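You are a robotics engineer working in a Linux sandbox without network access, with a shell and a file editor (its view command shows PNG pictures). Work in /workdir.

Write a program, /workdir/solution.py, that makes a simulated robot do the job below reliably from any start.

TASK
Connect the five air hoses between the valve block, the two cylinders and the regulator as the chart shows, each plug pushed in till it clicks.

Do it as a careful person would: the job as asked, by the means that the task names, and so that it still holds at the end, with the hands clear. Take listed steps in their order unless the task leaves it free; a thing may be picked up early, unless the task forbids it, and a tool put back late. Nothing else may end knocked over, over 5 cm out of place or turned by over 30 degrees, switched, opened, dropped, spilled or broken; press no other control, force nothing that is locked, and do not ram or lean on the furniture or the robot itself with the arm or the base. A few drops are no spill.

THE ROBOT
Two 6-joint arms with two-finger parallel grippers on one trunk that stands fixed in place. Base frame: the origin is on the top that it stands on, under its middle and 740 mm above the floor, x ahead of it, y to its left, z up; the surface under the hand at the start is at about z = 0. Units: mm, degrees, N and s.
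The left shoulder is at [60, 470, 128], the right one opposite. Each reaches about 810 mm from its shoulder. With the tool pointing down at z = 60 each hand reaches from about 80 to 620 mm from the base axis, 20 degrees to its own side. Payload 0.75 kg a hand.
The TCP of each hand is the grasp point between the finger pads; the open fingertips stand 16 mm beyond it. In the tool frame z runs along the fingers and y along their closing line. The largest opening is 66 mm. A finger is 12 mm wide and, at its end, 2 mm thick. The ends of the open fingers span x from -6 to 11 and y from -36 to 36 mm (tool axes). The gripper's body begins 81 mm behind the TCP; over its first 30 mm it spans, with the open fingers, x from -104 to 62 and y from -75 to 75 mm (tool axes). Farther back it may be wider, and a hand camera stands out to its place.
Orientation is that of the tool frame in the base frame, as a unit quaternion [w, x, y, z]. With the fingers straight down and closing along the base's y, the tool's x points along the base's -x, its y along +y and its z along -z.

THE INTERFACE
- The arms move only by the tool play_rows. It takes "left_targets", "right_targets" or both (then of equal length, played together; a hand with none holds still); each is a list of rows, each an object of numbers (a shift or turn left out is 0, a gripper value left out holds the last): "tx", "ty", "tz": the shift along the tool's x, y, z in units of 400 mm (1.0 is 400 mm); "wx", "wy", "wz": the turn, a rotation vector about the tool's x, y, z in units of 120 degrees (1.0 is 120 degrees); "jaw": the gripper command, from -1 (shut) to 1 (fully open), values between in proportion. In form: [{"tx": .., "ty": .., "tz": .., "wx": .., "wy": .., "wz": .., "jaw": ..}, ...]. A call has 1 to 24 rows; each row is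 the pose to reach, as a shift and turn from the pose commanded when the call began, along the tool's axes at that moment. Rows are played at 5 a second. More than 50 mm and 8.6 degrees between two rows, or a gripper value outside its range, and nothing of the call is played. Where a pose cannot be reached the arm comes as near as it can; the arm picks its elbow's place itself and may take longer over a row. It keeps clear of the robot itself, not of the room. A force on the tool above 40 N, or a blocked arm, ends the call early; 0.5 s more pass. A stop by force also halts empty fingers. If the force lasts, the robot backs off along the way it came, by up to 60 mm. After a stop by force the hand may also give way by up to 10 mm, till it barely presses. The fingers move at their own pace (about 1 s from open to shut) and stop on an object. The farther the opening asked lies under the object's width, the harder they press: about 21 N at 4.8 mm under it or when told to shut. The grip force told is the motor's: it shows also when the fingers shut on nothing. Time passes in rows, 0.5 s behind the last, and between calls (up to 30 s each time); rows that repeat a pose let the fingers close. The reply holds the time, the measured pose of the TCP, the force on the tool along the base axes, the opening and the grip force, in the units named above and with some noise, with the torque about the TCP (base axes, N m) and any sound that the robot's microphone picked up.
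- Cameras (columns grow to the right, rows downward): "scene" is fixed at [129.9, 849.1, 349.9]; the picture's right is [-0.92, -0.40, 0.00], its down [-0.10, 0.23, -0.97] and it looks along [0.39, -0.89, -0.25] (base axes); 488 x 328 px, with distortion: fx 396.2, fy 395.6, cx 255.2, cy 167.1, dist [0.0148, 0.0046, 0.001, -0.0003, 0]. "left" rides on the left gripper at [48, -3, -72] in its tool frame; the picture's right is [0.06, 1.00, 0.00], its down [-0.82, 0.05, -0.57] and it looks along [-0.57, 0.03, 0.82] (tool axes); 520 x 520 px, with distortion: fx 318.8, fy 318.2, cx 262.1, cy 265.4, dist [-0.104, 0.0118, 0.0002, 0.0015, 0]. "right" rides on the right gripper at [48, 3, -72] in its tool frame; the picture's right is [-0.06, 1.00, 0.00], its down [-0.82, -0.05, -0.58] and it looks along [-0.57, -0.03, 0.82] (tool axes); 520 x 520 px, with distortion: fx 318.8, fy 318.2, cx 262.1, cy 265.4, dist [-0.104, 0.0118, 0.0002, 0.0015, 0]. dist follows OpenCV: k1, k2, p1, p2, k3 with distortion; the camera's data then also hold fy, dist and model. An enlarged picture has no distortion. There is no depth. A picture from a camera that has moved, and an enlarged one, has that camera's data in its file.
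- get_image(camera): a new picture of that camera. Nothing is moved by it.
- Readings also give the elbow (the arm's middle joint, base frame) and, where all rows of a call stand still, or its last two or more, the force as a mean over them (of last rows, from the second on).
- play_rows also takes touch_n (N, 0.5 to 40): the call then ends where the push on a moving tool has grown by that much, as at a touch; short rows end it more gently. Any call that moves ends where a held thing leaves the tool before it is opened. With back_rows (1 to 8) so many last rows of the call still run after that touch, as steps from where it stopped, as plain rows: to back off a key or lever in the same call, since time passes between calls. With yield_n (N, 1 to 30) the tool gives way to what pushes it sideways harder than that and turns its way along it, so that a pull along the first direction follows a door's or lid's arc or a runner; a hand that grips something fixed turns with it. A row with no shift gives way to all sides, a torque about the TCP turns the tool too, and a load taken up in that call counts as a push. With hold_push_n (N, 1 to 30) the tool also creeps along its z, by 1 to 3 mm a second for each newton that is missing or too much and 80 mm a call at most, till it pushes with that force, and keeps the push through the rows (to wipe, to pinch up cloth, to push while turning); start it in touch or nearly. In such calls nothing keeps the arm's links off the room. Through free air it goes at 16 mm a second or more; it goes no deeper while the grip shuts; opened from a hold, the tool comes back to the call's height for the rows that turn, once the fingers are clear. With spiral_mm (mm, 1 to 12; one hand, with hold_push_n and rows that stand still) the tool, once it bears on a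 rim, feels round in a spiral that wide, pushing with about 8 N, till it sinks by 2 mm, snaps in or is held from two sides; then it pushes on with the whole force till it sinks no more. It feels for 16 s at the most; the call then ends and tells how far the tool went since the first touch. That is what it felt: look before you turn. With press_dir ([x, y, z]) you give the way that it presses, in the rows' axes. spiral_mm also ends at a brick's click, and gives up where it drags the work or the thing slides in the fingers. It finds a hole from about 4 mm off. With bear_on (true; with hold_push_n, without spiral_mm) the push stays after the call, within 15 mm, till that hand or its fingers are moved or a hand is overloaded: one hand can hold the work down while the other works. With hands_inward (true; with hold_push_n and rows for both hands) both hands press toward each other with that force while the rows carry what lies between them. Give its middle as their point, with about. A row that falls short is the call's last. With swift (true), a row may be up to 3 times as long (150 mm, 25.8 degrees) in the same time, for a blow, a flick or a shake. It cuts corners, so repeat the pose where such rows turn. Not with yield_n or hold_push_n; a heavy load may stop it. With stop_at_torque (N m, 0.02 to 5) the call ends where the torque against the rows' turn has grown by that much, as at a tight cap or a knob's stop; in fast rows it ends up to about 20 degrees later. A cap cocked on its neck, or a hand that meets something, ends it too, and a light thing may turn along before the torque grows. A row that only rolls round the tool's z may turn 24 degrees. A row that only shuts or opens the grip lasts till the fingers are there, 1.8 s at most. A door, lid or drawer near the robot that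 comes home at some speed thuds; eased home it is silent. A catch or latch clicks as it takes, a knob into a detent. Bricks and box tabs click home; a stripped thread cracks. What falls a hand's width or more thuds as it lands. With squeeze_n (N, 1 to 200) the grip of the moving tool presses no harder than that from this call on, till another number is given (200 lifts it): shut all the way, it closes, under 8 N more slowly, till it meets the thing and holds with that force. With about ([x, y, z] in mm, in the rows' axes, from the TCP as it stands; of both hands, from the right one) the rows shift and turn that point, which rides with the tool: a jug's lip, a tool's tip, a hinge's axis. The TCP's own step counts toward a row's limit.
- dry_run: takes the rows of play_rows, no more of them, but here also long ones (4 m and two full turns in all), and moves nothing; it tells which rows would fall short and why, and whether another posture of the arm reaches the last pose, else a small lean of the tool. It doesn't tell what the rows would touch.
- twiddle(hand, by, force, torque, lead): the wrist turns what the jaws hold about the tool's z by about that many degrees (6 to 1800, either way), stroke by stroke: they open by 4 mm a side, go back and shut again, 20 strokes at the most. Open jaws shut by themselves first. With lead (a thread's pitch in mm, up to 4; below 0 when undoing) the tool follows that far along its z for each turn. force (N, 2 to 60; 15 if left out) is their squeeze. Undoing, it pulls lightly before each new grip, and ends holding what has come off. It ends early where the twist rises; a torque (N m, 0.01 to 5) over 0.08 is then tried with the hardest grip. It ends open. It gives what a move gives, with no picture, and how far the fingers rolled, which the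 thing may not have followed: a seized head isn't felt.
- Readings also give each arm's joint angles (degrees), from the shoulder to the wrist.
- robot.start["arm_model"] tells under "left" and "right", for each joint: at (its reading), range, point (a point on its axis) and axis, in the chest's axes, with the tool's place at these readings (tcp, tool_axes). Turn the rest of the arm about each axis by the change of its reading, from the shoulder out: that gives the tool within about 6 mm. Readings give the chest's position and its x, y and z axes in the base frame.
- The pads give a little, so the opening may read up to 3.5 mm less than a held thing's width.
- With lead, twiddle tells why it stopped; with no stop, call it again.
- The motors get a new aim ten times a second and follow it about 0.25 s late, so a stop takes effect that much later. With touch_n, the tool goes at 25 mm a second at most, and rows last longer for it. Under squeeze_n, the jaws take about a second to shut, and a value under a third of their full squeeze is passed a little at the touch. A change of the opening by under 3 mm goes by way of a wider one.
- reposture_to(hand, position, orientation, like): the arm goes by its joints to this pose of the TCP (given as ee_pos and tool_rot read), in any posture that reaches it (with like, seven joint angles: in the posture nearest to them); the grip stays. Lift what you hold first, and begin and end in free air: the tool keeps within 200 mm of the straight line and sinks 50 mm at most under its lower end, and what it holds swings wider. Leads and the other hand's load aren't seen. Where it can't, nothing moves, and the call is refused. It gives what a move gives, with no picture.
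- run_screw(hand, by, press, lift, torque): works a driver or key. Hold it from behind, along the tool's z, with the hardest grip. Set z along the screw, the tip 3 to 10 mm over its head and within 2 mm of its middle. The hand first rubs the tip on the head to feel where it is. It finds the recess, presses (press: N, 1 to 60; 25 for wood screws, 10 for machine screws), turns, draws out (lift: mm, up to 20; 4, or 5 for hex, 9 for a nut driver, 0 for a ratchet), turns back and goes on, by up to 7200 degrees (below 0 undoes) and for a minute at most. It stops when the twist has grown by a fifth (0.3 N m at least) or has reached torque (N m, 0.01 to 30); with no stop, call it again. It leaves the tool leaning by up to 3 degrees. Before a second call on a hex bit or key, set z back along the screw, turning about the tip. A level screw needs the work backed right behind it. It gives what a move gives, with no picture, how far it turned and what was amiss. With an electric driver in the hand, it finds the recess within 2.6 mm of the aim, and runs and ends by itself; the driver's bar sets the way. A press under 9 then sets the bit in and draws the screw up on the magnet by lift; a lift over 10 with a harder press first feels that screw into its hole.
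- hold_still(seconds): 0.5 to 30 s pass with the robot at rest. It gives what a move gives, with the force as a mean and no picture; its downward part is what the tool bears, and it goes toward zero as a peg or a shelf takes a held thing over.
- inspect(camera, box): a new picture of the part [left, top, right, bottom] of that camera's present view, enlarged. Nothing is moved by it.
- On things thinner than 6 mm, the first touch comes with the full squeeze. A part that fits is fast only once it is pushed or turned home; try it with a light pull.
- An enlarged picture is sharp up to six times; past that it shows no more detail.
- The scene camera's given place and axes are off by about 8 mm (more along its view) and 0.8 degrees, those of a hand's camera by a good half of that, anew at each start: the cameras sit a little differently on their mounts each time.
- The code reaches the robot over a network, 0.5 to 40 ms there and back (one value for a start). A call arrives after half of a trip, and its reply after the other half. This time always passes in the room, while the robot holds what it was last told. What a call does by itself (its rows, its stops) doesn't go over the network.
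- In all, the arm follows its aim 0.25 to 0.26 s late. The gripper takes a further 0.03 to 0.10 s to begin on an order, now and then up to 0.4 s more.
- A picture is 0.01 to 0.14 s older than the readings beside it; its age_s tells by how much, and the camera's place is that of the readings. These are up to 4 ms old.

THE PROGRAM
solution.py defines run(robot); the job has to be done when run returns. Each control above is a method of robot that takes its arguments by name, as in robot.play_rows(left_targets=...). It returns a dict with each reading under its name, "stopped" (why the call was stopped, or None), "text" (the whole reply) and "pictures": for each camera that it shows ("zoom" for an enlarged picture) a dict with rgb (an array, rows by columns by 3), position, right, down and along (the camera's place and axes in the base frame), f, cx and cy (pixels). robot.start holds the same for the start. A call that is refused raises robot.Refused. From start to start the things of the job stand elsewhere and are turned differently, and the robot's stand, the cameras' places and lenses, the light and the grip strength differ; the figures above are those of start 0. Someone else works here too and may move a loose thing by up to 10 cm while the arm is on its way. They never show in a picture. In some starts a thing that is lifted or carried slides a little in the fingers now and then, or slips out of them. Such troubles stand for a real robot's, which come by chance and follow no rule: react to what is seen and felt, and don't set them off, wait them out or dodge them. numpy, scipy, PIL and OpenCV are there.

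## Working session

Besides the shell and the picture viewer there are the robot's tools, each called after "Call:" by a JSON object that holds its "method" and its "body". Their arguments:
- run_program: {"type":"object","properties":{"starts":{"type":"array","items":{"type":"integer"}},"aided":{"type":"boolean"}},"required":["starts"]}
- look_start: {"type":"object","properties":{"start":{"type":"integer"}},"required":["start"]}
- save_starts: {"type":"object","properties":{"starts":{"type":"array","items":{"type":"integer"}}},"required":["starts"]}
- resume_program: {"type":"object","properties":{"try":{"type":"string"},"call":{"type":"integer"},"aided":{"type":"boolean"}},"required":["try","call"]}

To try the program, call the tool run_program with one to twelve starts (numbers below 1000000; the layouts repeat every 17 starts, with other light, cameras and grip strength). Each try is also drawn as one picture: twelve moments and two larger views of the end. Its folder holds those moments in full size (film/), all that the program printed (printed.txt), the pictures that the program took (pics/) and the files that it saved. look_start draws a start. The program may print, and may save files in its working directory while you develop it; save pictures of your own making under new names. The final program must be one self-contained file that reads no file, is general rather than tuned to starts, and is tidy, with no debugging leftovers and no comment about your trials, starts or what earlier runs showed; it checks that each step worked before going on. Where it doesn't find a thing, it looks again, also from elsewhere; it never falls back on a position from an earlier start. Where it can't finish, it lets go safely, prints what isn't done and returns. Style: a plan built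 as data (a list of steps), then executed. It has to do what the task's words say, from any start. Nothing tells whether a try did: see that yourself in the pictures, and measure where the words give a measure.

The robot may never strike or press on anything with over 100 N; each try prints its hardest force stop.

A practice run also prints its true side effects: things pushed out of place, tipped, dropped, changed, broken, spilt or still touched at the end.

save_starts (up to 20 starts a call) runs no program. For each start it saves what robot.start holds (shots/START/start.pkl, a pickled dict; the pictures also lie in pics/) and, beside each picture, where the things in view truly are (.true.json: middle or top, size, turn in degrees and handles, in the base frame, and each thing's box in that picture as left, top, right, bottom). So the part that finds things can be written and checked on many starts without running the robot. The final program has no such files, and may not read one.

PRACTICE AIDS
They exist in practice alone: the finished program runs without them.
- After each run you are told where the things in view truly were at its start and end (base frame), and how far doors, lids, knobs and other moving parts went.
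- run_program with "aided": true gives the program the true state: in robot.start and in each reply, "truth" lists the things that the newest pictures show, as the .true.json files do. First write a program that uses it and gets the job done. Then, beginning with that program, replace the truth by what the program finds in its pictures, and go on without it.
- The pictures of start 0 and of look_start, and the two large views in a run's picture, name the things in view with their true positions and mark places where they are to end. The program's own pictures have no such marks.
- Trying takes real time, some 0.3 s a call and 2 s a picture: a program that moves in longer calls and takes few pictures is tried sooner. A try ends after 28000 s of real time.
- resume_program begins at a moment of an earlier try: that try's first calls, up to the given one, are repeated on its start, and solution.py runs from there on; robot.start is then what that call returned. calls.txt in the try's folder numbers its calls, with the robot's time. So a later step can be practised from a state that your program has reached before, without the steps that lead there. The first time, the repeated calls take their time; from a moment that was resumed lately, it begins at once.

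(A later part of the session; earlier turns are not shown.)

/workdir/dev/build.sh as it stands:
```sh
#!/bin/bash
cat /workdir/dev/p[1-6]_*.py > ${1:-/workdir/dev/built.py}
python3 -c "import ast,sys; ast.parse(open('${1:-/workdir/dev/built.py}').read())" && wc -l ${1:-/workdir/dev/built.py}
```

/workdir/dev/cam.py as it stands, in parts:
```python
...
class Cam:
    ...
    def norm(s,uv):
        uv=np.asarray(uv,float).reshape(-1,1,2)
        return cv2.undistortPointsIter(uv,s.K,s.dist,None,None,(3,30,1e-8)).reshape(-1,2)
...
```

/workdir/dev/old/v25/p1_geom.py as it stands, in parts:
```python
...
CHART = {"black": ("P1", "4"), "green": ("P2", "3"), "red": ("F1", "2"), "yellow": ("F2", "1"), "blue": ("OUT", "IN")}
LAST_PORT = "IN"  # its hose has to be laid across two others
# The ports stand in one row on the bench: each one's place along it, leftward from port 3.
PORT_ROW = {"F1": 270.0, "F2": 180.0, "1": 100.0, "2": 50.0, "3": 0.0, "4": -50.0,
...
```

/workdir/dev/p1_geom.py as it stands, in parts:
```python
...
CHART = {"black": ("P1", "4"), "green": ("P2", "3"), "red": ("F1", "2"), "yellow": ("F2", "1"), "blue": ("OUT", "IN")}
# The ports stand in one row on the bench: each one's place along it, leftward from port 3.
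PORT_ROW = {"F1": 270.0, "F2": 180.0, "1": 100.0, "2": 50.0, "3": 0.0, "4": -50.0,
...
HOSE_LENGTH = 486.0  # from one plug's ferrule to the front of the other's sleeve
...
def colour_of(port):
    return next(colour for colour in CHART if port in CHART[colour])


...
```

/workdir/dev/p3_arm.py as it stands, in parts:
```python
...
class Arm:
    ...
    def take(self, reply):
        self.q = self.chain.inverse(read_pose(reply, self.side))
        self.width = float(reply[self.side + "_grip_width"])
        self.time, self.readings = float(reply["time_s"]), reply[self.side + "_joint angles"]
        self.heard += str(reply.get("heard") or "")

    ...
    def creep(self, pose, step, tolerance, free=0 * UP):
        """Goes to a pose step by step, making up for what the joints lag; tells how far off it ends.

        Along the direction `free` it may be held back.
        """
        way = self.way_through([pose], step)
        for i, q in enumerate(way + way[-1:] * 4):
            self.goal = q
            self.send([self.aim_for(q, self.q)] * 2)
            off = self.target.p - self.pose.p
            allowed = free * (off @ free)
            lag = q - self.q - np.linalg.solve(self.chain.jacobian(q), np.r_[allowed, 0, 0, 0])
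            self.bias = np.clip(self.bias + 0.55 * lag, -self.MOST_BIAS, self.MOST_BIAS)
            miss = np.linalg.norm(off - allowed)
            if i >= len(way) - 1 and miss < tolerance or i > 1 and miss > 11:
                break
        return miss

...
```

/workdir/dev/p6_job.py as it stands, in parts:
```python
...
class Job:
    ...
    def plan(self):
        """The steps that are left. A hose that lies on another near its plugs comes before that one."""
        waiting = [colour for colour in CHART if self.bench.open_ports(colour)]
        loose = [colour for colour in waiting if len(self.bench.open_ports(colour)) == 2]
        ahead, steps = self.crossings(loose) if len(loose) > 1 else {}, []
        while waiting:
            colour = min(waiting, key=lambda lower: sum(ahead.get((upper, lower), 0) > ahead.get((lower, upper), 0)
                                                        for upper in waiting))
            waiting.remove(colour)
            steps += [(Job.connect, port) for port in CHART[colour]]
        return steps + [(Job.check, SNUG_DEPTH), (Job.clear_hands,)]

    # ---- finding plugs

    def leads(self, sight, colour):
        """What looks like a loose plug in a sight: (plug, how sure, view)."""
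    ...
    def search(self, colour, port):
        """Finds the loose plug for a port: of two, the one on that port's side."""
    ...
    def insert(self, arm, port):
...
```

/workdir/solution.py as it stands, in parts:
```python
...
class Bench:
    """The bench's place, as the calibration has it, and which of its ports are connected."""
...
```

Call:
{"method": "run_program", "body": {"starts": [13600,13613,13609,13616,13617,13630,13626,13633,13634,13647,13610,13614]}}

```text
start 13600: the program ran to its end; ended at 813 s after 654 calls; force stops 0; side effects: none; picture: runs/032_start13600/film.png
truly, at the start (base frame, mm): red air hose middle [353.0, 368.0, 4.0]; red hose plug middle [485.0, 343.0, 9.0], turned -119.0 degrees; red hose plug middle [445.0, 270.0, 9.0], turned -119.0 degrees; yellow air hose middle [284.0, 37.0, 4.0]; yellow hose plug middle [373.0, 138.0, 9.0], turned -59.0 degrees; yellow hose plug middle [415.0, 66.0, 9.0], turned -59.0 degrees; green air hose middle [228.0, -108.0, 5.0]; green hose plug middle [355.0, -44.0, 8.0], turned -78.0 degrees; green hose plug middle [351.0, -122.0, 9.0], turned -74.0 degrees; black air hose middle [359.0, -4.0, 9.0]; black hose plug middle [484.0, 50.0, 8.0], turned -90.0 degrees; black hose plug middle [484.0, -34.0, 9.0], turned -89.0 degrees; blue air hose middle [247.0, -199.0, 6.0]; blue hose plug middle [373.0, -187.0, 9.0], turned -106.0 degrees; blue hose plug middle [369.0, -264.0, 9.0], turned -101.0 degrees; hose chart middle [676.0, 109.0, 197.0], turned -94.0 degrees
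truly, at the end (base frame, mm): red air hose middle [380.0, 205.0, 24.0]; red hose plug middle [496.0, 315.0, 45.0], turned -90.0 degrees; red hose plug middle [496.0, 95.0, 45.0], turned -90.0 degrees; yellow air hose middle [371.0, 186.0, 25.0]; yellow hose plug middle [496.0, 225.0, 45.0], turned -90.0 degrees; yellow hose plug middle [496.0, 145.0, 45.0], turned -90.0 degrees; green air hose middle [396.0, -111.0, 35.0]; green hose plug middle [496.0, 45.0, 45.0], turned -89.0 degrees; green hose plug middle [496.0, -270.0, 45.0], turned -91.0 degrees; black air hose middle [375.0, -93.0, 23.0]; black hose plug middle [496.0, -5.0, 45.0], turned -90.0 degrees; black hose plug middle [496.0, -169.0, 45.0], turned -92.0 degrees; blue air hose middle [395.0, -206.0, 23.0]; blue hose plug middle [496.0, -55.0, 45.0], turned -89.0 degrees; blue hose plug middle [496.0, -355.0, 45.0], turned -91.0 degrees
The black plug clicked into port P1.
The black plug clicked into port 4.
The red plug clicked into port F1.
The red plug clicked into port 2.
The yellow plug clicked into port F2.
The yellow plug clicked into port 1.
The blue plug clicked into port OUT.
The blue plug clicked into port IN.
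Setback with the green hose: something keeps the fingers from the green plug
The green plug clicked into port P2.
The green plug clicked into port 3.
All five hoses are connected.

start 13613: the program ran to its end; ended at 805 s after 639 calls; force stops 0; side effects: none; picture: runs/032_start13613/film.png
truly, at the start (base frame, mm): red air hose middle [252.0, 208.0, 4.0]; red hose plug middle [386.0, 197.0, 9.0], turned -113.0 degrees; red hose plug middle [353.0, 120.0, 9.0], turned -113.0 degrees; yellow air hose middle [204.0, -76.0, 6.0]; yellow hose plug middle [327.0, -25.0, 9.0], turned -86.0 degrees; yellow hose plug middle [335.0, -112.0, 8.0], turned -88.0 degrees; green air hose middle [112.0, -208.0, 6.0]; green hose plug middle [234.0, -136.0, 8.0], turned -78.0 degrees; green hose plug middle [241.0, -242.0, 9.0], turned -83.0 degrees; black air hose middle [290.0, -24.0, 4.0]; black hose plug middle [421.0, 6.0, 9.0], turned -96.0 degrees; black hose plug middle [413.0, -78.0, 9.0], turned -95.0 degrees; blue air hose middle [171.0, -294.0, 6.0]; blue hose plug middle [293.0, -258.0, 9.0], turned -92.0 degrees; blue hose plug middle [304.0, -331.0, 9.0], turned -90.0 degrees; hose chart middle [641.0, -17.0, 197.0], turned -91.0 degrees
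truly, at the end (base frame, mm): red air hose middle [330.0, 105.0, 23.0]; red hose plug middle [446.0, 215.0, 45.0], turned -90.0 degrees; red hose plug middle [446.0, -5.0, 45.0], turned -90.0 degrees; yellow air hose middle [321.0, 86.0, 25.0]; yellow hose plug middle [446.0, 125.0, 45.0], turned -90.0 degrees; yellow hose plug middle [446.0, 45.0, 45.0], turned -90.0 degrees; green air hose middle [346.0, -211.0, 32.0]; green hose plug middle [446.0, -55.0, 45.0], turned -90.0 degrees; green hose plug middle [446.0, -369.0, 45.0], turned -92.0 degrees; black air hose middle [324.0, -188.0, 23.0]; black hose plug middle [446.0, -105.0, 45.0], turned -90.0 degrees; black hose plug middle [446.0, -270.0, 45.0], turned -90.0 degrees; blue air hose middle [344.0, -305.0, 23.0]; blue hose plug middle [446.0, -155.0, 45.0], turned -90.0 degrees; blue hose plug middle [446.0, -454.0, 45.0], turned -92.0 degrees
The red plug clicked into port F1.
The red plug clicked into port 2.
The yellow plug clicked into port F2.
The yellow plug clicked into port 1.
The black plug clicked into port P1.
The black plug clicked into port 4.
The blue plug clicked into port OUT.
The blue plug clicked into port IN.
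Setback with the green hose: the plug sits too askew in the fingers for port P2
The green plug clicked into port P2.
The green plug clicked into port 3.
All five hoses are connected.

start 13609: the program ran to its end; ended at 708 s after 564 calls; force stops 0; side effects: none; picture: runs/032_start13609/film.png
truly, at the start (base frame, mm): red air hose middle [293.0, 203.0, 6.0]; red hose plug middle [390.0, 301.0, 9.0], turned -61.0 degrees; red hose plug middle [423.0, 222.0, 9.0], turned -62.0 degrees; yellow air hose middle [317.0, 110.0, 6.0]; yellow hose plug middle [439.0, 142.0, 8.0], turned -98.0 degrees; yellow hose plug middle [448.0, 60.0, 9.0], turned -95.0 degrees; green air hose middle [329.0, -174.0, 4.0]; green hose plug middle [450.0, -121.0, 9.0], turned -88.0 degrees; green hose plug middle [461.0, -205.0, 9.0], turned -84.0 degrees; black air hose middle [367.0, 20.0, 6.0]; black hose plug middle [477.0, 99.0, 9.0], turned -74.0 degrees; black hose plug middle [502.0, 16.0, 9.0], turned -73.0 degrees; blue air hose middle [240.0, -190.0, 6.0]; blue hose plug middle [360.0, -213.0, 14.0], turned -119.0 degrees; blue hose plug middle [362.0, -239.0, 9.0], turned -98.0 degrees; hose chart middle [703.0, 70.0, 197.0], turned -90.0 degrees
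truly, at the end (base frame, mm): red air hose middle [380.0, 206.0, 23.0]; red hose plug middle [496.0, 315.0, 45.0], turned -90.0 degrees; red hose plug middle [496.0, 95.0, 45.0], turned -90.0 degrees; yellow air hose middle [371.0, 187.0, 25.0]; yellow hose plug middle [496.0, 225.0, 45.0], turned -90.0 degrees; yellow hose plug middle [496.0, 145.0, 45.0], turned -90.0 degrees; green air hose middle [402.0, -123.0, 30.0]; green hose plug middle [496.0, 45.0, 45.0], turned -89.0 degrees; green hose plug middle [496.0, -270.0, 45.0], turned -90.0 degrees; black air hose middle [375.0, -96.0, 22.0]; black hose plug middle [496.0, -6.0, 45.0], turned -89.0 degrees; black hose plug middle [496.0, -170.0, 45.0], turned -90.0 degrees; blue air hose middle [394.0, -194.0, 30.0]; blue hose plug middle [496.0, -55.0, 45.0], turned -89.0 degrees; blue hose plug middle [496.0, -354.0, 45.0], turned -92.0 degrees
The black plug clicked into port P1.
The black plug clicked into port 4.
The red plug clicked into port F1.
The red plug clicked into port 2.
The yellow plug clicked into port F2.
The yellow plug clicked into port 1.
The blue plug clicked into port OUT.
The blue plug clicked into port IN.
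The green plug clicked into port P2.
Setback with the green hose: the fingers did not close on the green sleeve alone
The green plug clicked into port 3.
All five hoses are connected.

start 13616: the program ran to its end; ended at 944 s after 757 calls; force stops 0; side effects: none; picture: runs/032_start13616/film.png
truly, at the start (base frame, mm): red air hose middle [328.0, 143.0, 6.0]; red hose plug middle [413.0, 243.0, 8.0], turned -59.0 degrees; red hose plug middle [457.0, 184.0, 8.0], turned -56.0 degrees; yellow air hose middle [271.0, 59.0, 5.0]; yellow hose plug middle [404.0, 48.0, 9.0], turned -112.0 degrees; yellow hose plug middle [376.0, -24.0, 9.0], turned -111.0 degrees; green air hose middle [367.0, -311.0, 4.0]; green hose plug middle [483.0, -244.0, 9.0], turned -78.0 degrees; green hose plug middle [500.0, -327.0, 9.0], turned -78.0 degrees; black air hose middle [335.0, -161.0, 4.0]; black hose plug middle [461.0, -116.0, 9.0], turned -89.0 degrees; black hose plug middle [463.0, -200.0, 9.0], turned -89.0 degrees; blue air hose middle [190.0, -329.0, 5.0]; blue hose plug middle [324.0, -335.0, 9.0], turned -111.0 degrees; blue hose plug middle [294.0, -414.0, 9.0], turned -111.0 degrees; hose chart middle [691.0, -11.0, 197.0], turned -87.0 degrees
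truly, at the end (base frame, mm): red air hose middle [378.0, 107.0, 29.0]; red hose plug middle [496.0, 215.0, 45.0], turned -90.0 degrees; red hose plug middle [496.0, -4.0, 45.0], turned -93.0 degrees; yellow air hose middle [371.0, 86.0, 23.0]; yellow hose plug middle [496.0, 125.0, 45.0], turned -90.0 degrees; yellow hose plug middle [496.0, 45.0, 45.0], turned -90.0 degrees; green air hose middle [400.0, -222.0, 32.0]; green hose plug middle [496.0, -56.0, 45.0], turned -88.0 degrees; green hose plug middle [496.0, -370.0, 45.0], turned -90.0 degrees; black air hose middle [376.0, -187.0, 20.0]; black hose plug middle [496.0, -105.0, 45.0], turned -89.0 degrees; black hose plug middle [496.0, -270.0, 45.0], turned -91.0 degrees; blue air hose middle [405.0, -283.0, 38.0]; blue hose plug middle [496.0, -155.0, 45.0], turned -90.0 degrees; blue hose plug middle [496.0, -455.0, 45.0], turned -91.0 degrees
The black plug clicked into port P1.
The black plug clicked into port 4.
The yellow plug clicked into port F2.
The yellow plug clicked into port 1.
The red plug clicked into port F1.
The red plug clicked into port 2.
The blue plug clicked into port OUT.
The blue plug clicked into port IN.
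The green plug clicked into port P2.
Setback with the green hose: something keeps the fingers from the green plug
The green plug clicked into port 3.
The blue plug is not home in port IN.
The blue plug is not home in port OUT.
All five hoses are connected.

start 13617: the program ran to its end; ended at 797 s after 627 calls; force stops 0; side effects: none; picture: runs/032_start13617/film.png
truly, at the start (base frame, mm): red air hose middle [353.0, 368.0, 4.0]; red hose plug middle [485.0, 343.0, 9.0], turned -119.0 degrees; red hose plug middle [445.0, 270.0, 9.0], turned -119.0 degrees; yellow air hose middle [284.0, 37.0, 4.0]; yellow hose plug middle [373.0, 138.0, 9.0], turned -59.0 degrees; yellow hose plug middle [415.0, 66.0, 9.0], turned -59.0 degrees; green air hose middle [228.0, -108.0, 5.0]; green hose plug middle [355.0, -44.0, 8.0], turned -78.0 degrees; green hose plug middle [351.0, -122.0, 9.0], turned -74.0 degrees; black air hose middle [359.0, -4.0, 9.0]; black hose plug middle [484.0, 50.0, 8.0], turned -90.0 degrees; black hose plug middle [484.0, -34.0, 9.0], turned -89.0 degrees; blue air hose middle [247.0, -199.0, 6.0]; blue hose plug middle [373.0, -187.0, 9.0], turned -106.0 degrees; blue hose plug middle [369.0, -264.0, 9.0], turned -101.0 degrees; hose chart middle [676.0, 109.0, 197.0], turned -94.0 degrees
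truly, at the end (base frame, mm): red air hose middle [380.0, 205.0, 24.0]; red hose plug middle [496.0, 315.0, 45.0], turned -89.0 degrees; red hose plug middle [496.0, 95.0, 45.0], turned -90.0 degrees; yellow air hose middle [371.0, 187.0, 25.0]; yellow hose plug middle [496.0, 225.0, 45.0], turned -90.0 degrees; yellow hose plug middle [496.0, 145.0, 45.0], turned -90.0 degrees; green air hose middle [396.0, -112.0, 27.0]; green hose plug middle [496.0, 44.0, 45.0], turned -87.0 degrees; green hose plug middle [496.0, -269.0, 45.0], turned -92.0 degrees; black air hose middle [392.0, -132.0, 26.0]; black hose plug middle [496.0, -6.0, 45.0], turned -88.0 degrees; black hose plug middle [496.0, -170.0, 45.0], turned -90.0 degrees; blue air hose middle [419.0, -185.0, 31.0]; blue hose plug middle [496.0, -55.0, 45.0], turned 90.0 degrees; blue hose plug middle [496.0, -354.0, 45.0], turned 88.0 degrees
The black plug clicked into port P1.
The black plug clicked into port 4.
The green plug clicked into port P2.
The green plug clicked into port 3.
The red plug clicked into port F1.
The red plug clicked into port 2.
The yellow plug clicked into port F2.
The yellow plug clicked into port 1.
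The blue plug clicked into port OUT.
The blue plug clicked into port IN.
All five hoses are connected.

start 13630: the program ran to its end; ended at 798 s after 614 calls; force stops 0; side effects: none; picture: runs/032_start13630/film.png
truly, at the start (base frame, mm): red air hose middle [252.0, 208.0, 4.0]; red hose plug middle [386.0, 197.0, 9.0], turned -113.0 degrees; red hose plug middle [353.0, 120.0, 9.0], turned -113.0 degrees; yellow air hose middle [204.0, -76.0, 6.0]; yellow hose plug middle [327.0, -25.0, 9.0], turned -86.0 degrees; yellow hose plug middle [335.0, -112.0, 8.0], turned -88.0 degrees; green air hose middle [112.0, -208.0, 6.0]; green hose plug middle [234.0, -136.0, 8.0], turned -78.0 degrees; green hose plug middle [241.0, -242.0, 9.0], turned -83.0 degrees; black air hose middle [290.0, -24.0, 4.0]; black hose plug middle [421.0, 6.0, 9.0], turned -96.0 degrees; black hose plug middle [413.0, -78.0, 9.0], turned -95.0 degrees; blue air hose middle [171.0, -294.0, 6.0]; blue hose plug middle [293.0, -258.0, 9.0], turned -92.0 degrees; blue hose plug middle [304.0, -331.0, 9.0], turned -90.0 degrees; hose chart middle [641.0, -17.0, 197.0], turned -91.0 degrees
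truly, at the end (base frame, mm): red air hose middle [330.0, 105.0, 23.0]; red hose plug middle [446.0, 215.0, 45.0], turned -90.0 degrees; red hose plug middle [446.0, -5.0, 45.0], turned -90.0 degrees; yellow air hose middle [321.0, 86.0, 25.0]; yellow hose plug middle [446.0, 125.0, 45.0], turned -90.0 degrees; yellow hose plug middle [446.0, 45.0, 45.0], turned -90.0 degrees; green air hose middle [345.0, -212.0, 32.0]; green hose plug middle [446.0, -56.0, 45.0], turned -88.0 degrees; green hose plug middle [446.0, -369.0, 45.0], turned -92.0 degrees; black air hose middle [324.0, -187.0, 23.0]; black hose plug middle [446.0, -105.0, 45.0], turned -89.0 degrees; black hose plug middle [446.0, -270.0, 45.0], turned -91.0 degrees; blue air hose middle [344.0, -306.0, 23.0]; blue hose plug middle [445.0, -156.0, 45.0], turned -88.0 degrees; blue hose plug middle [446.0, -454.0, 45.0], turned -92.0 degrees
The red plug clicked into port F1.
The red plug clicked into port 2.
The yellow plug clicked into port F2.
The yellow plug clicked into port 1.
The black plug clicked into port P1.
The black plug clicked into port 4.
The blue plug clicked into port OUT.
The blue plug clicked into port IN.
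Setback with the green hose: the plug sits too askew in the fingers for port P2
The green plug clicked into port P2.
The green plug clicked into port 3.
All five hoses are connected.

start 13626: the program ran to its end; ended at 1156 s after 930 calls; force stops 1, the hardest at 48 N; side effects: none; picture: runs/032_start13626/film.png
truly, at the start (base frame, mm): red air hose middle [293.0, 203.0, 6.0]; red hose plug middle [390.0, 301.0, 9.0], turned -61.0 degrees; red hose plug middle [423.0, 222.0, 9.0], turned -62.0 degrees; yellow air hose middle [317.0, 110.0, 6.0]; yellow hose plug middle [439.0, 142.0, 8.0], turned -98.0 degrees; yellow hose plug middle [448.0, 60.0, 9.0], turned -95.0 degrees; green air hose middle [329.0, -174.0, 4.0]; green hose plug middle [450.0, -121.0, 9.0], turned -88.0 degrees; green hose plug middle [461.0, -205.0, 9.0], turned -84.0 degrees; black air hose middle [367.0, 20.0, 6.0]; black hose plug middle [477.0, 99.0, 9.0], turned -74.0 degrees; black hose plug middle [502.0, 16.0, 9.0], turned -73.0 degrees; blue air hose middle [240.0, -190.0, 6.0]; blue hose plug middle [360.0, -213.0, 14.0], turned -119.0 degrees; blue hose plug middle [362.0, -239.0, 9.0], turned -98.0 degrees; hose chart middle [703.0, 70.0, 197.0], turned -90.0 degrees
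truly, at the end (base frame, mm): red air hose middle [380.0, 206.0, 24.0]; red hose plug middle [496.0, 315.0, 45.0], turned -89.0 degrees; red hose plug middle [496.0, 95.0, 45.0], turned -90.0 degrees; yellow air hose middle [371.0, 187.0, 25.0]; yellow hose plug middle [496.0, 225.0, 45.0], turned -90.0 degrees; yellow hose plug middle [496.0, 145.0, 45.0], turned -90.0 degrees; green air hose middle [397.0, -110.0, 32.0]; green hose plug middle [496.0, 44.0, 45.0], turned -87.0 degrees; green hose plug middle [496.0, -269.0, 45.0], turned -92.0 degrees; black air hose middle [382.0, -85.0, 21.0]; black hose plug middle [496.0, -5.0, 45.0], turned -89.0 degrees; black hose plug middle [496.0, -170.0, 45.0], turned -90.0 degrees; blue air hose middle [391.0, -205.0, 30.0]; blue hose plug middle [495.0, -56.0, 45.0], turned -88.0 degrees; blue hose plug middle [495.0, -354.0, 45.0], turned -92.0 degrees
The black plug clicked into port P1.
The black plug clicked into port 4.
The red plug clicked into port F1.
The red plug clicked into port 2.
The yellow plug clicked into port F2.
The yellow plug clicked into port 1.
The blue plug clicked into port OUT.
The blue plug clicked into port IN.
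The green plug clicked into port P2.
Setback with the green hose: stopped in row 11 (right hand): the force on the tool passed its limit at 48 N (the readings are from after the stop); the commanded pose is now the measured one
The blue plug is not home in port IN.
The black plug is not home in port P1.
Setback with the green hose: the hose is caught on something
The green plug clicked into port 3.
All five hoses are connected.

start 13633: the program ran to its end; ended at 817 s after 659 calls; force stops 1, the hardest at 41 N; side effects: none; picture: runs/032_start13633/film.png
truly, at the start (base frame, mm): red air hose middle [328.0, 143.0, 6.0]; red hose plug middle [413.0, 243.0, 8.0], turned -59.0 degrees; red hose plug middle [457.0, 184.0, 8.0], turned -56.0 degrees; yellow air hose middle [271.0, 59.0, 5.0]; yellow hose plug middle [404.0, 48.0, 9.0], turned -112.0 degrees; yellow hose plug middle [376.0, -24.0, 9.0], turned -111.0 degrees; green air hose middle [367.0, -311.0, 4.0]; green hose plug middle [483.0, -244.0, 9.0], turned -78.0 degrees; green hose plug middle [500.0, -327.0, 9.0], turned -78.0 degrees; black air hose middle [335.0, -161.0, 4.0]; black hose plug middle [461.0, -116.0, 9.0], turned -89.0 degrees; black hose plug middle [463.0, -200.0, 9.0], turned -89.0 degrees; blue air hose middle [190.0, -329.0, 5.0]; blue hose plug middle [324.0, -335.0, 9.0], turned -111.0 degrees; blue hose plug middle [294.0, -414.0, 9.0], turned -111.0 degrees; hose chart middle [691.0, -11.0, 197.0], turned -87.0 degrees
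truly, at the end (base frame, mm): red air hose middle [379.0, 105.0, 29.0]; red hose plug middle [496.0, 215.0, 45.0], turned -90.0 degrees; red hose plug middle [496.0, -5.0, 45.0], turned -90.0 degrees; yellow air hose middle [371.0, 86.0, 23.0]; yellow hose plug middle [496.0, 125.0, 45.0], turned -90.0 degrees; yellow hose plug middle [496.0, 45.0, 45.0], turned -90.0 degrees; green air hose middle [402.0, -224.0, 29.0]; green hose plug middle [496.0, -56.0, 45.0], turned -88.0 degrees; green hose plug middle [496.0, -370.0, 45.0], turned -90.0 degrees; black air hose middle [375.0, -187.0, 21.0]; black hose plug middle [496.0, -105.0, 45.0], turned -90.0 degrees; black hose plug middle [496.0, -269.0, 45.0], turned -91.0 degrees; blue air hose middle [395.0, -295.0, 29.0]; blue hose plug middle [496.0, -155.0, 45.0], turned -90.0 degrees; blue hose plug middle [496.0, -454.0, 45.0], turned -92.0 degrees
The black plug clicked into port P1.
The black plug clicked into port 4.
The yellow plug clicked into port F2.
The yellow plug clicked into port 1.
The red plug clicked into port F1.
The red plug clicked into port 2.
Setback with the blue hose: stopped in row 2 (right hand): the force on the tool passed its limit at 41 N (the readings are from after the stop); the commanded pose is now the measured one
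Setback with the blue hose: something keeps the fingers from the blue plug
The blue plug clicked into port OUT.
The blue plug clicked into port IN.
The green plug clicked into port P2.
The green plug clicked into port 3.
All five hoses are connected.

start 13634: the program ran to its end; ended at 795 s after 640 calls; force stops 0; side effects: none; picture: runs/032_start13634/film.png
truly, at the start (base frame, mm): red air hose middle [353.0, 368.0, 4.0]; red hose plug middle [485.0, 343.0, 9.0], turned -119.0 degrees; red hose plug middle [445.0, 270.0, 9.0], turned -119.0 degrees; yellow air hose middle [284.0, 37.0, 4.0]; yellow hose plug middle [373.0, 138.0, 9.0], turned -59.0 degrees; yellow hose plug middle [415.0, 66.0, 9.0], turned -59.0 degrees; green air hose middle [228.0, -108.0, 5.0]; green hose plug middle [355.0, -44.0, 8.0], turned -78.0 degrees; green hose plug middle [351.0, -122.0, 9.0], turned -74.0 degrees; black air hose middle [359.0, -4.0, 9.0]; black hose plug middle [484.0, 50.0, 8.0], turned -90.0 degrees; black hose plug middle [484.0, -34.0, 9.0], turned -89.0 degrees; blue air hose middle [247.0, -199.0, 6.0]; blue hose plug middle [373.0, -187.0, 9.0], turned -106.0 degrees; blue hose plug middle [369.0, -264.0, 9.0], turned -101.0 degrees; hose chart middle [676.0, 109.0, 197.0], turned -94.0 degrees
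truly, at the end (base frame, mm): red air hose middle [380.0, 205.0, 24.0]; red hose plug middle [496.0, 315.0, 45.0], turned -89.0 degrees; red hose plug middle [496.0, 95.0, 45.0], turned -90.0 degrees; yellow air hose middle [370.0, 188.0, 25.0]; yellow hose plug middle [496.0, 225.0, 45.0], turned -90.0 degrees; yellow hose plug middle [495.0, 145.0, 45.0], turned -90.0 degrees; green air hose middle [397.0, -112.0, 27.0]; green hose plug middle [496.0, 44.0, 45.0], turned -88.0 degrees; green hose plug middle [496.0, -270.0, 45.0], turned -91.0 degrees; black air hose middle [392.0, -132.0, 26.0]; black hose plug middle [496.0, -6.0, 45.0], turned -88.0 degrees; black hose plug middle [496.0, -170.0, 45.0], turned -90.0 degrees; blue air hose middle [420.0, -185.0, 31.0]; blue hose plug middle [496.0, -55.0, 45.0], turned 90.0 degrees; blue hose plug middle [496.0, -354.0, 45.0], turned 88.0 degrees
The black plug clicked into port P1.
The black plug clicked into port 4.
The green plug clicked into port P2.
The green plug clicked into port 3.
The red plug clicked into port F1.
The red plug clicked into port 2.
The yellow plug clicked into port F2.
The yellow plug clicked into port 1.
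The blue plug clicked into port OUT.
The blue plug clicked into port IN.
All five hoses are connected.

start 13647: the program ran to its end; ended at 748 s after 581 calls; force stops 0; side effects: none; picture: runs/032_start13647/film.png
truly, at the start (base frame, mm): red air hose middle [252.0, 208.0, 4.0]; red hose plug middle [386.0, 197.0, 9.0], turned -113.0 degrees; red hose plug middle [353.0, 120.0, 9.0], turned -113.0 degrees; yellow air hose middle [204.0, -76.0, 6.0]; yellow hose plug middle [327.0, -25.0, 9.0], turned -86.0 degrees; yellow hose plug middle [335.0, -112.0, 8.0], turned -88.0 degrees; green air hose middle [112.0, -208.0, 6.0]; green hose plug middle [234.0, -136.0, 8.0], turned -78.0 degrees; green hose plug middle [241.0, -242.0, 9.0], turned -83.0 degrees; black air hose middle [290.0, -24.0, 4.0]; black hose plug middle [421.0, 6.0, 9.0], turned -96.0 degrees; black hose plug middle [413.0, -78.0, 9.0], turned -95.0 degrees; blue air hose middle [171.0, -294.0, 6.0]; blue hose plug middle [293.0, -258.0, 9.0], turned -92.0 degrees; blue hose plug middle [304.0, -331.0, 9.0], turned -90.0 degrees; hose chart middle [641.0, -17.0, 197.0], turned -91.0 degrees
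truly, at the end (base frame, mm): red air hose middle [330.0, 105.0, 23.0]; red hose plug middle [446.0, 215.0, 45.0], turned -90.0 degrees; red hose plug middle [446.0, -5.0, 45.0], turned -90.0 degrees; yellow air hose middle [320.0, 86.0, 25.0]; yellow hose plug middle [446.0, 125.0, 45.0], turned -90.0 degrees; yellow hose plug middle [446.0, 45.0, 45.0], turned -90.0 degrees; green air hose middle [346.0, -213.0, 33.0]; green hose plug middle [446.0, -56.0, 45.0], turned -88.0 degrees; green hose plug middle [446.0, -370.0, 45.0], turned -91.0 degrees; black air hose middle [324.0, -188.0, 23.0]; black hose plug middle [446.0, -105.0, 45.0], turned -89.0 degrees; black hose plug middle [446.0, -270.0, 45.0], turned -91.0 degrees; blue air hose middle [345.0, -305.0, 24.0]; blue hose plug middle [446.0, -155.0, 45.0], turned -90.0 degrees; blue hose plug middle [446.0, -455.0, 45.0], turned -91.0 degrees
The red plug clicked into port F1.
The red plug clicked into port 2.
The yellow plug clicked into port F2.
The yellow plug clicked into port 1.
The black plug clicked into port P1.
The black plug clicked into port 4.
The blue plug clicked into port OUT.
The blue plug clicked into port IN.
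Setback with the green hose: the plug sits too askew in the fingers for port P2
The green plug clicked into port P2.
The green plug clicked into port 3.
All five hoses are connected.

start 13610: the program ran to its end; ended at 970 s after 756 calls; force stops 0; side effects: none; picture: runs/032_start13610/film.png
truly, at the start (base frame, mm): red air hose middle [289.0, 151.0, 4.0]; red hose plug middle [419.0, 188.0, 9.0], turned -92.0 degrees; red hose plug middle [415.0, 105.0, 9.0], turned -92.0 degrees; yellow air hose middle [222.0, -8.0, 6.0]; yellow hose plug middle [337.0, 61.0, 9.0], turned -76.0 degrees; yellow hose plug middle [354.0, -15.0, 9.0], turned -76.0 degrees; green air hose middle [196.0, -222.0, 4.0]; green hose plug middle [330.0, -224.0, 9.0], turned -109.0 degrees; green hose plug middle [302.0, -303.0, 9.0], turned -109.0 degrees; black air hose middle [204.0, -68.0, 5.0]; black hose plug middle [335.0, -76.0, 9.0], turned -111.0 degrees; black hose plug middle [313.0, -145.0, 9.0], turned -108.0 degrees; blue air hose middle [292.0, -355.0, 4.0]; blue hose plug middle [426.0, -327.0, 9.0], turned -101.0 degrees; blue hose plug middle [411.0, -409.0, 9.0], turned -101.0 degrees
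truly, at the end (base frame, mm): red air hose middle [330.0, 106.0, 23.0]; red hose plug middle [446.0, 215.0, 45.0], turned -90.0 degrees; red hose plug middle [446.0, -5.0, 45.0], turned -91.0 degrees; yellow air hose middle [321.0, 86.0, 24.0]; yellow hose plug middle [446.0, 125.0, 45.0], turned -89.0 degrees; yellow hose plug middle [446.0, 45.0, 45.0], turned -90.0 degrees; green air hose middle [347.0, -211.0, 30.0]; green hose plug middle [446.0, -56.0, 45.0], turned -88.0 degrees; green hose plug middle [446.0, -369.0, 45.0], turned -93.0 degrees; black air hose middle [326.0, -177.0, 21.0]; black hose plug middle [446.0, -105.0, 45.0], turned -90.0 degrees; black hose plug middle [446.0, -270.0, 45.0], turned -91.0 degrees; blue air hose middle [345.0, -307.0, 25.0]; blue hose plug middle [446.0, -155.0, 45.0], turned -90.0 degrees; blue hose plug middle [446.0, -455.0, 45.0], turned -90.0 degrees
The black plug clicked into port P1.
The black plug clicked into port 4.
The green plug clicked into port P2.
The green plug clicked into port 3.
The red plug clicked into port F1.
The red plug clicked into port 2.
The yellow plug clicked into port F2.
Setback with the yellow hose: something keeps the fingers from the yellow plug
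Setback with the yellow hose: the fingers did not close on the yellow hose alone
The yellow plug clicked into port 1.
The blue plug clicked into port OUT.
The blue plug clicked into port IN.
All five hoses are connected.

start 13614: the program ran to its end; ended at 721 s after 563 calls; force stops 0; side effects: none; picture: runs/032_start13614/film.png
truly, at the start (base frame, mm): red air hose middle [250.0, 304.0, 4.0]; red hose plug middle [382.0, 282.0, 9.0], turned -118.0 degrees; red hose plug middle [344.0, 208.0, 9.0], turned -118.0 degrees; yellow air hose middle [191.0, -78.0, 6.0]; yellow hose plug middle [306.0, -28.0, 9.0], turned -85.0 degrees; yellow hose plug middle [323.0, -73.0, 9.0], turned -73.0 degrees; green air hose middle [274.0, -160.0, 8.0]; green hose plug middle [409.0, -163.0, 9.0], turned -113.0 degrees; green hose plug middle [376.0, -240.0, 9.0], turned -113.0 degrees; black air hose middle [284.0, -24.0, 4.0]; black hose plug middle [389.0, 54.0, 9.0], turned -74.0 degrees; black hose plug middle [421.0, -24.0, 9.0], turned -73.0 degrees; blue air hose middle [121.0, -224.0, 4.0]; blue hose plug middle [253.0, -199.0, 9.0], turned -97.0 degrees; blue hose plug middle [242.0, -282.0, 9.0], turned -97.0 degrees; hose chart middle [634.0, 9.0, 197.0], turned -87.0 degrees
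truly, at the end (base frame, mm): red air hose middle [330.0, 156.0, 24.0]; red hose plug middle [446.0, 265.0, 45.0], turned -90.0 degrees; red hose plug middle [446.0, 45.0, 45.0], turned -90.0 degrees; yellow air hose middle [321.0, 137.0, 25.0]; yellow hose plug middle [446.0, 175.0, 45.0], turned -89.0 degrees; yellow hose plug middle [446.0, 95.0, 45.0], turned -90.0 degrees; green air hose middle [347.0, -164.0, 25.0]; green hose plug middle [446.0, -5.0, 45.0], turned -89.0 degrees; green hose plug middle [446.0, -320.0, 45.0], turned -91.0 degrees; black air hose middle [324.0, -138.0, 23.0]; black hose plug middle [446.0, -55.0, 45.0], turned -90.0 degrees; black hose plug middle [446.0, -220.0, 45.0], turned -90.0 degrees; blue air hose middle [343.0, -256.0, 31.0]; blue hose plug middle [446.0, -105.0, 45.0], turned -89.0 degrees; blue hose plug middle [446.0, -405.0, 45.0], turned -90.0 degrees
The green plug clicked into port P2.
The green plug clicked into port 3.
The red plug clicked into port F1.
The red plug clicked into port 2.
The yellow plug clicked into port F2.
The yellow plug clicked into port 1.
The black plug clicked into port P1.
The black plug clicked into port 4.
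The blue plug clicked into port OUT.
The blue plug clicked into port IN.
All five hoses are connected.
```

```bash
cd /workdir; python3 - <<'E'
import re,glob,numpy as np,pickle
rows=[]
for f in glob.glob('runs/0[23]*/trace.txt'):
    L=open(f).read().split('\n')
    for i,l in enumerate(L):
        m=re.search(r'before shut err (\[.*?\]) (\[.*?\]) F (\[.*?\])',l)
        if m:
            e,F=eval(m[1]),eval(m[3]); m2=re.search(r'shut err (\[.*?\]) (\[.*?\]) F (\[.*?\]) w ([\d.]+)',L[i+1])
            rows.append((e[2],F[2],eval(m2[3])[2] if m2 else np.nan,float(m2[4]) if m2 else np.nan,L[i-1].count('] [')+1))
R=np.array(rows); print(len(R))
for lo,hi in[(-9,0.5),(0.5,1),(1,1.5),(1.5,2),(2,3),(3,9)]:
    r=R[(R[:,0]>=lo)&(R[:,0]<hi)]
    if len(r): print(lo,hi,len(r),'Fz before',np.percentile(r[:,1],[5,50,95,100]).round(1),'after',np.nanpercentile(r[:,2],[5,50,95,100]).round(1))
print(R[R[:,1]>18].round(1).tolist())
P=[]
for f in glob.glob('runs/0[23]*/trace.txt'):
    P+=[eval(m)[2] for m in re.findall(r'press 6.0 depth .*? F (\[.*?\])',open(f).read())]
print('first press Fz',len(P),np.percentile(P,[1,50,99,100]))
E
grep -h "passed its limit" runs/0[23]*/trace.txt -B2 | grep -v "^Setback\|^--" | cut -c1-150 | head -50
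```

```text
767
-9 0.5 623 Fz before [-3.8  2.   4.1  9.7] after [-0.4  1.6  4.6  7.3]
0.5 1 118 Fz before [-4.3  2.2  4.3  6.1] after [-0.2  2.   4.6  6.6]
1 1.5 12 Fz before [-4.8  2.5  6.3  8.7] after [0.2 1.7 5.6 6.9]
1.5 2 1 Fz before [-6.4 -6.4 -6.4 -6.4] after [-1.3 -1.3 -1.3 -1.3]
2 3 6 Fz before [ 8.8 11.  23.7 27.2] after [ 8.7 11.2 19.1 19.9]
3 9 7 Fz before [16.7 21.8 29.4 30.5] after [14.3 17.4 27.2 29. ]
[[3.1, 25.6, 18.0, 4.8, 7.0], [3.2, 27.0, 29.0, 15.6, 7.0], [2.8, 27.2, 19.9, 15.7, 7.0], [3.1, 30.5, nan, nan, 7.0], [3.5, 19.6, 16.7, 15.8, 7.0], [3.5, 21.8, 21.9, 7.4, 7.0]]
first press Fz 558 [-4.815 -0.5    3.486  4.3  ]
    [821] press 27.0 depth 13.3 err [-2.0, -0.6, 0.2] [-0.4, 0.0, -0.7] F [-31.1, -13.7, 7.7] w 15.7
    [822] press 31.0 depth 13.7 err [-1.6, -0.7, 0.4] [-0.5, -0.3, -0.7] F [-31.8, -11.5, 7.3] w 15.7
      [823] heard None stopped stopped in row 3 (right hand): the force on the tool passed its limit at 40 N (the readings are from after the stop); t
  [489] before shut err [0.8, -0.6, 0.6] [0.2, 0.0, -0.1] F [1.1, 1.2, 3.7] w 26.8 z 24.1
  [490] shut err [0.7, -0.8, 0.1] [0.2, -0.1, -0.0] F [1.2, 2.4, 4.6] w 15.7 23.9
      [493] heard None stopped stopped in row 6 (right hand): the force on the tool passed its limit at 40 N (the readings are from after the stop); t
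  [496] before shut err [0.8, 0.3, 0.1] [-0.1, -0.1, 0.1] F [1.5, 1.9, 3.4] w 25.6 z 23.3
  [497] shut err [0.6, -0.3, -0.7] [-0.1, -0.1, 0.1] F [1.1, 3.1, 5.4] w 15.4 33.5
      [500] heard None stopped stopped in row 5 (right hand): the force on the tool passed its limit at 40 N (the readings are from after the stop); t
    [689] press 27.0 depth 12.8 err [-1.9, -0.8, -0.2] [-0.3, 0.2, -0.1] F [-34.7, -16.7, 2.9] w 15.4
    [690] press 31.0 depth 13.7 err [-1.2, -0.9, 0.4] [-0.7, -0.1, -0.1] F [-32.5, -15.4, 0.9] w 15.4
      [691] heard None stopped stopped in row 3 (right hand): the force on the tool passed its limit at 40 N (the readings are from after the stop); t
  [478] before shut err [-0.6, -0.2, 0.2] [-0.1, -0.0, 0.3] F [0.6, 1.9, 3.5] w 26.2 z 23.0
  [479] shut err [-0.4, -0.8, -1.0] [-0.1, -0.1, -0.1] F [-1.8, -3.1, 1.7] w 15.6 33.0
      [482] heard None stopped stopped in row 5 (right hand): the force on the tool passed its limit at 44 N (the readings are from after the stop); t
    [790] press 27.0 depth 15.3 err [-0.1, -0.5, 0.1] [-0.2, -0.2, -0.0] F [-34.4, -6.2, 2.6] w 15.5
    [791] press 31.0 depth 15.6 err [0.2, -0.6, 0.3] [-0.2, -0.3, 0.2] F [-33.2, -5.6, 1.8] w 15.5
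      [792] heard None stopped stopped in row 3 (right hand): the force on the tool passed its limit at 40 N (the readings are from after the stop); t
  [956] before shut err [-0.8, 0.6, 0.4] [-0.1, -0.0, 0.1] F [-5.1, -4.5, 4.0] w 17.8 z 20.2
  [957] shut err [1.3, -0.3, 0.5] [0.2, 0.0, -0.5] F [-5.6, -5.8, 2.5] w 4.8 32.7
      [958] heard None stopped stopped in row 13 (right hand): the force on the tool passed its limit at 40 N (the readings are from after the stop); 
  [432]drag 6/7 rise 45 lag 3.5 err [-0.0, 3.5, 2.0] [0.5, -0.3, 1.0] F [3.9, 4.0, -7.4] w 8.0
  [433]drag 7/7 rise 45 lag 7.3 err [2.9, 7.2, 6.4] [1.2, -1.1, 1.3] F [12.8, 11.5, -4.2] w 7.9
      [437] heard None stopped stopped in row 2 (right hand): the force on the tool passed its limit at 48 N (the readings are from after the stop); t
    [75] crept [0.9, 0.1, 0.8] [-0.3, -0.4, -0.2] [0.2, 1.3, 3.8] [0.8, 2.1, 3.6] [0.9, 1.9, 3.4] [0.8, 2.0, 3.2] [0.8, 1.8, 3.1] bias [-0.1, 1.0, 0.5
  [75] before shut err [0.8, 1.8, 3.1] [0.3, -0.3, 0.6] F [-8.7, -9.8, 30.5] w 25.6 z 23.0
      [76] heard None stopped stopped in row 2 (right hand): the force on the tool passed its limit at 40 N (the readings are from after the stop); th
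  aimed shift [0.3, -0.4, -0.2]
    [745] crept [-0.6, 0.5, 1.8] [-0.5, 0.2, 0.6] bias [-0.1, 0.3, -0.0, -0.2, -0.2, -0.0]
      [750] heard None stopped stopped in row 2 (right hand): the force on the tool passed its limit at 40 N (the readings are from after the stop); t
    [253] press 17.0 depth 9.7 err [-1.5, 0.1, 0.1] [-0.6, -0.0, 0.0] F [-14.7, -10.2, -3.3] w 15.8
    [254] press 22.0 depth 11.9 err [0.0, -0.4, 0.9] [-0.8, -0.6, 0.2] F [-16.7, -11.6, -6.9] w 15.8
      [255] heard snap stopped stopped in row 3 (right hand): the force on the tool passed its limit at 40 N (the readings are from after the stop); t
```

```bash
cd /workdir; python3 - <<'E'
import re,glob,numpy as np,pickle,os
for f in sorted(glob.glob('runs/0[23]*/trace.txt')):
    L=open(f).read().split('\n'); ev=None
    for i,l in enumerate(L[:-1]):
        m=re.search(r'\[(\d+)\] crept (.*) bias',l)
        if not m: continue
        es=[eval(x) for x in re.findall(r'\[.*?\]',m[2])]
        nxt=L[i+1]
        if ('before shut' in nxt and es[-1][2]>=2) or 'keeps the fingers' in nxt:
            p=os.path.dirname(f)+'/events.pkl'; F=''
            if os.path.exists(p):
                ev=ev or {e[0]:e for e in pickle.load(open(p,'rb'))}; n=int(m[1]); side=list(ev[n][1])[0].split('_')[0]
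                F=[round(ev[k][3][side+'_force'][2]) for k in range(n-len(es)+1,n+1)]
            w=[x for x in L[:i] if x.startswith('#[')][-1][:32]
            print(f[5:19],'OK ' if 'before' in nxt else 'REJ',[round(float(np.linalg.norm(e)),1) for e in es],F,w)
E
```

```text
020_start1853/ OK  [0.0, 0.9, 4.2, 4.5, 4.3, 4.3, 4.3] [4, 2, 14, 15, 16, 18, 22] #[458] gre 411,-266,8 25,0
020_start1897/ OK  [1.3, 0.5, 4.2, 3.9, 3.9, 3.8, 3.8] [3, 5, 15, 17, 22, 23, 27] #[691] gre 251,-229,9 -26,-1
022_start3400/ OK  [1.8, 1.0, 2.9, 2.8, 3.4, 3.0, 2.7] [2, 3, 12, 14, 15, 13, 13] #[740] blu 406,-338,9 -18,1
022_start3401/ REJ [5.6, 8.8, 13.2] [6, 11, 18] #[531] blu 433,-239,8 29,0
022_start3401/ REJ [4.7, 7.2, 8.9, 8.3, 8.0, 7.6, 6.9] [7, 12, 16, 17, 20, 20, 18] #[556] blu 441,-237,9 29,-0
022_start3408/ REJ [5.0, 7.9, 12.0] [7, 12, 22] #[538] blu 429,-230,8 34,1
022_start3417/ REJ [0.6, 1.4, 4.0, 4.7, 4.4, 4.5, 4.6] [3, 2, 11, 11, 11, 13, 14] #[418] gre 384,-203,9 47,-0
022_start3430/ REJ [1.8, 0.4, 4.5, 4.9, 4.9, 5.0, 4.8] [3, 3, 14, 14, 20, 23, 22] #[381] gre 296,-254,7 63,0
022_start3430/ OK  [1.1, 1.8, 4.2, 4.2, 4.3, 4.1, 4.1] [3, 3, 16, 17, 21, 27, 26] #[410] gre 301,-248,7 62,-1
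022_start3434/ OK  [0.7, 1.6, 3.7, 4.2, 4.1, 4.1, 4.3] [3, 3, 11, 13, 13, 16, 17] #[431] gre 380,-205,8 48,2
024_start6800/ OK  [1.4, 2.7, 3.9, 3.6, 3.7, 3.5, 3.6] [0, 2, 11, 14, 16, 17, 17] #[439] gre 379,-203,8 49,-0
024_start6800/ REJ [2.2, 6.1, 14.8] [1, 9, 20] #[783] blu 460,-233,10 -12,-11
024_start6800/ REJ [1.3, 3.5, 8.8, 8.8, 8.5, 8.1, 8.0] [3, 6, 17, 21, 23, 26, 30] #[883] gre 460,-117,9 35,-2
024_start6800/ REJ [1.4, 3.3, 8.2, 7.5, 6.9, 4.7, 4.6] [3, 7, 16, 20, 22, 23, 23] #[914] gre 464,-133,9 29,-2
028_start8502/ REJ [2.4, 4.1, 9.2, 9.3, 9.4, 9.2, 7.8] [4, 10, 20, 20, 22, 23, 20] #[577] blu 418,-272,8 37,0
028_start8505/ REJ [3.1, 5.8, 11.0, 11.8] [5, 11, 17, 21] #[556] blu 415,-230,8 38,-0
028_start8513/ OK  [0.8, 1.2, 4.3, 4.2, 4.3, 4.1, 4.2] [4, 4, 15, 17, 19, 20, 20] #[451] gre 302,-255,8 59,0
028_start8514/ REJ [5.2, 10.5, 12.8] [8, 14, 14] #[436] bla 376,-75,8 -36,0
028_start8514/ REJ [2.4, 2.0, 5.5, 5.3, 5.1, 5.2, 4.7] [2, 4, 8, 9, 12, 10, 13] #[506] bla 415,-8,9 37,-1
028_start8514/ REJ [3.8, 4.0, 7.0, 6.7, 6.6, 6.3, 5.6] [4, 5, 8, 9, 10, 13, 12] #[541] bla 415,-4,6 39,0
031_start10216 REJ [1.9, 2.1, 5.9, 5.6, 5.3, 5.5, 5.4] [3, 4, 9, 12, 14, 17, 19] #[308] red 470,125,8 -1,-0
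031_start11917 OK  [0.9, 1.5, 2.7, 3.4, 3.0, 3.1, 2.9] [2, 2, 8, 8, 6, 9, 9] #[485] gre 390,-81,9 69,0
031_start13/tr OK  [1.2, 0.5, 4.0, 4.2, 4.0, 3.9, 3.7] [3, 4, 17, 22, 27, 28, 30] #[61] gre 244,-241,7 8,1
031_start16/tr REJ [0.7, 3.8, 6.8, 6.2, 5.8, 5.4, 5.3] [3, 4, 3, 0, 2, 4, 2] #[451] red 476,177,8 23,1
031_start30/tr OK  [1.0, 0.6, 3.8, 3.6, 3.7, 3.8, 3.6] [1, 2, 15, 20, 22, 25, 27] #[116] gre 239,-191,9 16,0
031_start6800/ OK  [2.2, 2.4, 3.5, 3.5, 3.7, 3.3, 3.5] [4, 5, 8, 10, 12, 11, 11] #[391] blu 442,-151,9 28,-3
031_start6800/ OK  [1.2, 0.2, 3.0, 3.3, 2.8, 2.8, 2.9] [2, 2, 5, 5, 8, 7, 11] #[466] gre 394,-81,8 67,1
031_start9/tra OK  [1.2, 0.9, 2.8, 3.0, 2.9, 2.5, 2.7] [2, 2, 6, 7, 7, 10, 10] #[512] blu 365,-115,9 59,-3
```

```bash
cd /workdir; python3 - <<'E'
def sub(p,old,new):
    s=open(p).read(); assert s.count(old)==1,(p,old); open(p,'w').write(s.replace(old,new))
sub('dev/p1_geom.py','# The ports stand in one row','LAST_PORT = "IN"  # its hose has to be laid across two others\n# The ports stand in one row')
sub('dev/p6_job.py','''            steps += [(Job.connect, port) for port in CHART[colour]]
''','''            steps += [(Job.connect, port) for port in CHART[colour]]
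        # A free end that is left lying on the front of another hose would be lifted with it and wind round it.
        if not any(upper == colour_of(LAST_PORT) and x > self.expected[lower][0] - HOSE_LENGTH / 3
                   for (upper, lower), x in ahead.items()):
            steps.sort(key=lambda step: step[1] == LAST_PORT)
''')
sub('dev/p3_arm.py','''        self.width = float(reply[self.side + "_grip_width"])
''','''        self.width, self.force = float(reply[self.side + "_grip_width"]), reply[self.side + "_force"]
''')
sub('dev/p3_arm.py','''        Along the direction `free` it may be held back.
''','''        Along the direction `free` it may be held back. Where it comes to stand on something, it presses no harder.
''')
sub('dev/p3_arm.py','''            if i >= len(way) - 1 and miss < tolerance or i > 1 and miss > 11:
''','''            if i >= len(way) - 1 and (miss < tolerance or self.force[2] > 15.0) or i > 1 and miss > 11:
''')
E
dev/build.sh /workdir/solution.py; awk 'length>120' solution.py | wc -l; diff solution.py dev/old/solution_v25.py; python3 - <<'E'
import sys; sys.dont_write_bytecode=True; sys.path.insert(0,'/workdir')
import solution as S, numpy as np
def t(ahead,exp,conn=()):
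    j=S.Job.__new__(S.Job); j.bench=S.Bench(None); j.bench.connected=set(conn); j.expected={k:np.array([v,0,0]) for k,v in exp.items()}; j.crossings=lambda c:ahead
    print(*[s[1] for s in j.plan() if len(s)>1])
E=dict(green=353,yellow=394,blue=371)
t({('black','green'):298,('black','yellow'):384,('green','blue'):174},E)
t({('black','green'):298,('black','yellow'):384,('blue','green'):220},E)
t({('yellow','black'):206,('blue','green'):164},dict(green=238,black=417))
t({('blue','green'):251},dict(green=455))
t({('blue','green'):280},dict(green=491))
t({},{},conn=['P1','4','3','OUT','IN','F1','F2','1','2'])
E
mkdir -p dev/old/v27; cp dev/p[1-6]_*.py dev/old/v27/; cp solution.py dev/old/solution_v27.py
```

```text
1788 /workdir/solution.py
0
476c476
<         self.width, self.force = float(reply[self.side + "_grip_width"]), reply[self.side + "_force"]
---
>         self.width = float(reply[self.side + "_grip_width"])
576c576
<         Along the direction `free` it may be held back. Where it comes to stand on something, it presses no harder.
---
>         Along the direction `free` it may be held back.
587c587
<             if i >= len(way) - 1 and (miss < tolerance or self.force[2] > 15.0) or i > 1 and miss > 11:
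---
>             if i >= len(way) - 1 and miss < tolerance or i > 1 and miss > 11:
1410,1415c1410,1411
<             steps += [(Job.connect, port) for port in CHART[colour]]
<         # A free end that is left lying on the front of another hose would be lifted with it and wind round it.
<         if not any(upper == colour_of(LAST_PORT) and x > self.expected[lower][0] - HOSE_LENGTH / 3
<                    for (upper, lower), x in ahead.items()):
<             steps.sort(key=lambda step: step[1] == LAST_PORT)
<         return steps + [(Job.check, SNUG_DEPTH), (Job.clear_hands,)]
---
>             steps += [(Job.connect, port) for port in CHART[colour] if port != LAST_PORT]
>         return steps + [(Job.connect, LAST_PORT), (Job.check, SNUG_DEPTH), (Job.clear_hands,)]
P1 4 P2 3 F1 2 F2 1 OUT IN 12.0
P1 4 F1 2 F2 1 OUT IN P2 3 12.0
F1 2 F2 1 P1 4 OUT IN P2 3 12.0
P1 4 F1 2 F2 1 OUT P2 3 IN 12.0
P1 4 F1 2 F2 1 OUT P2 3 IN 12.0
P2 3 12.0
```

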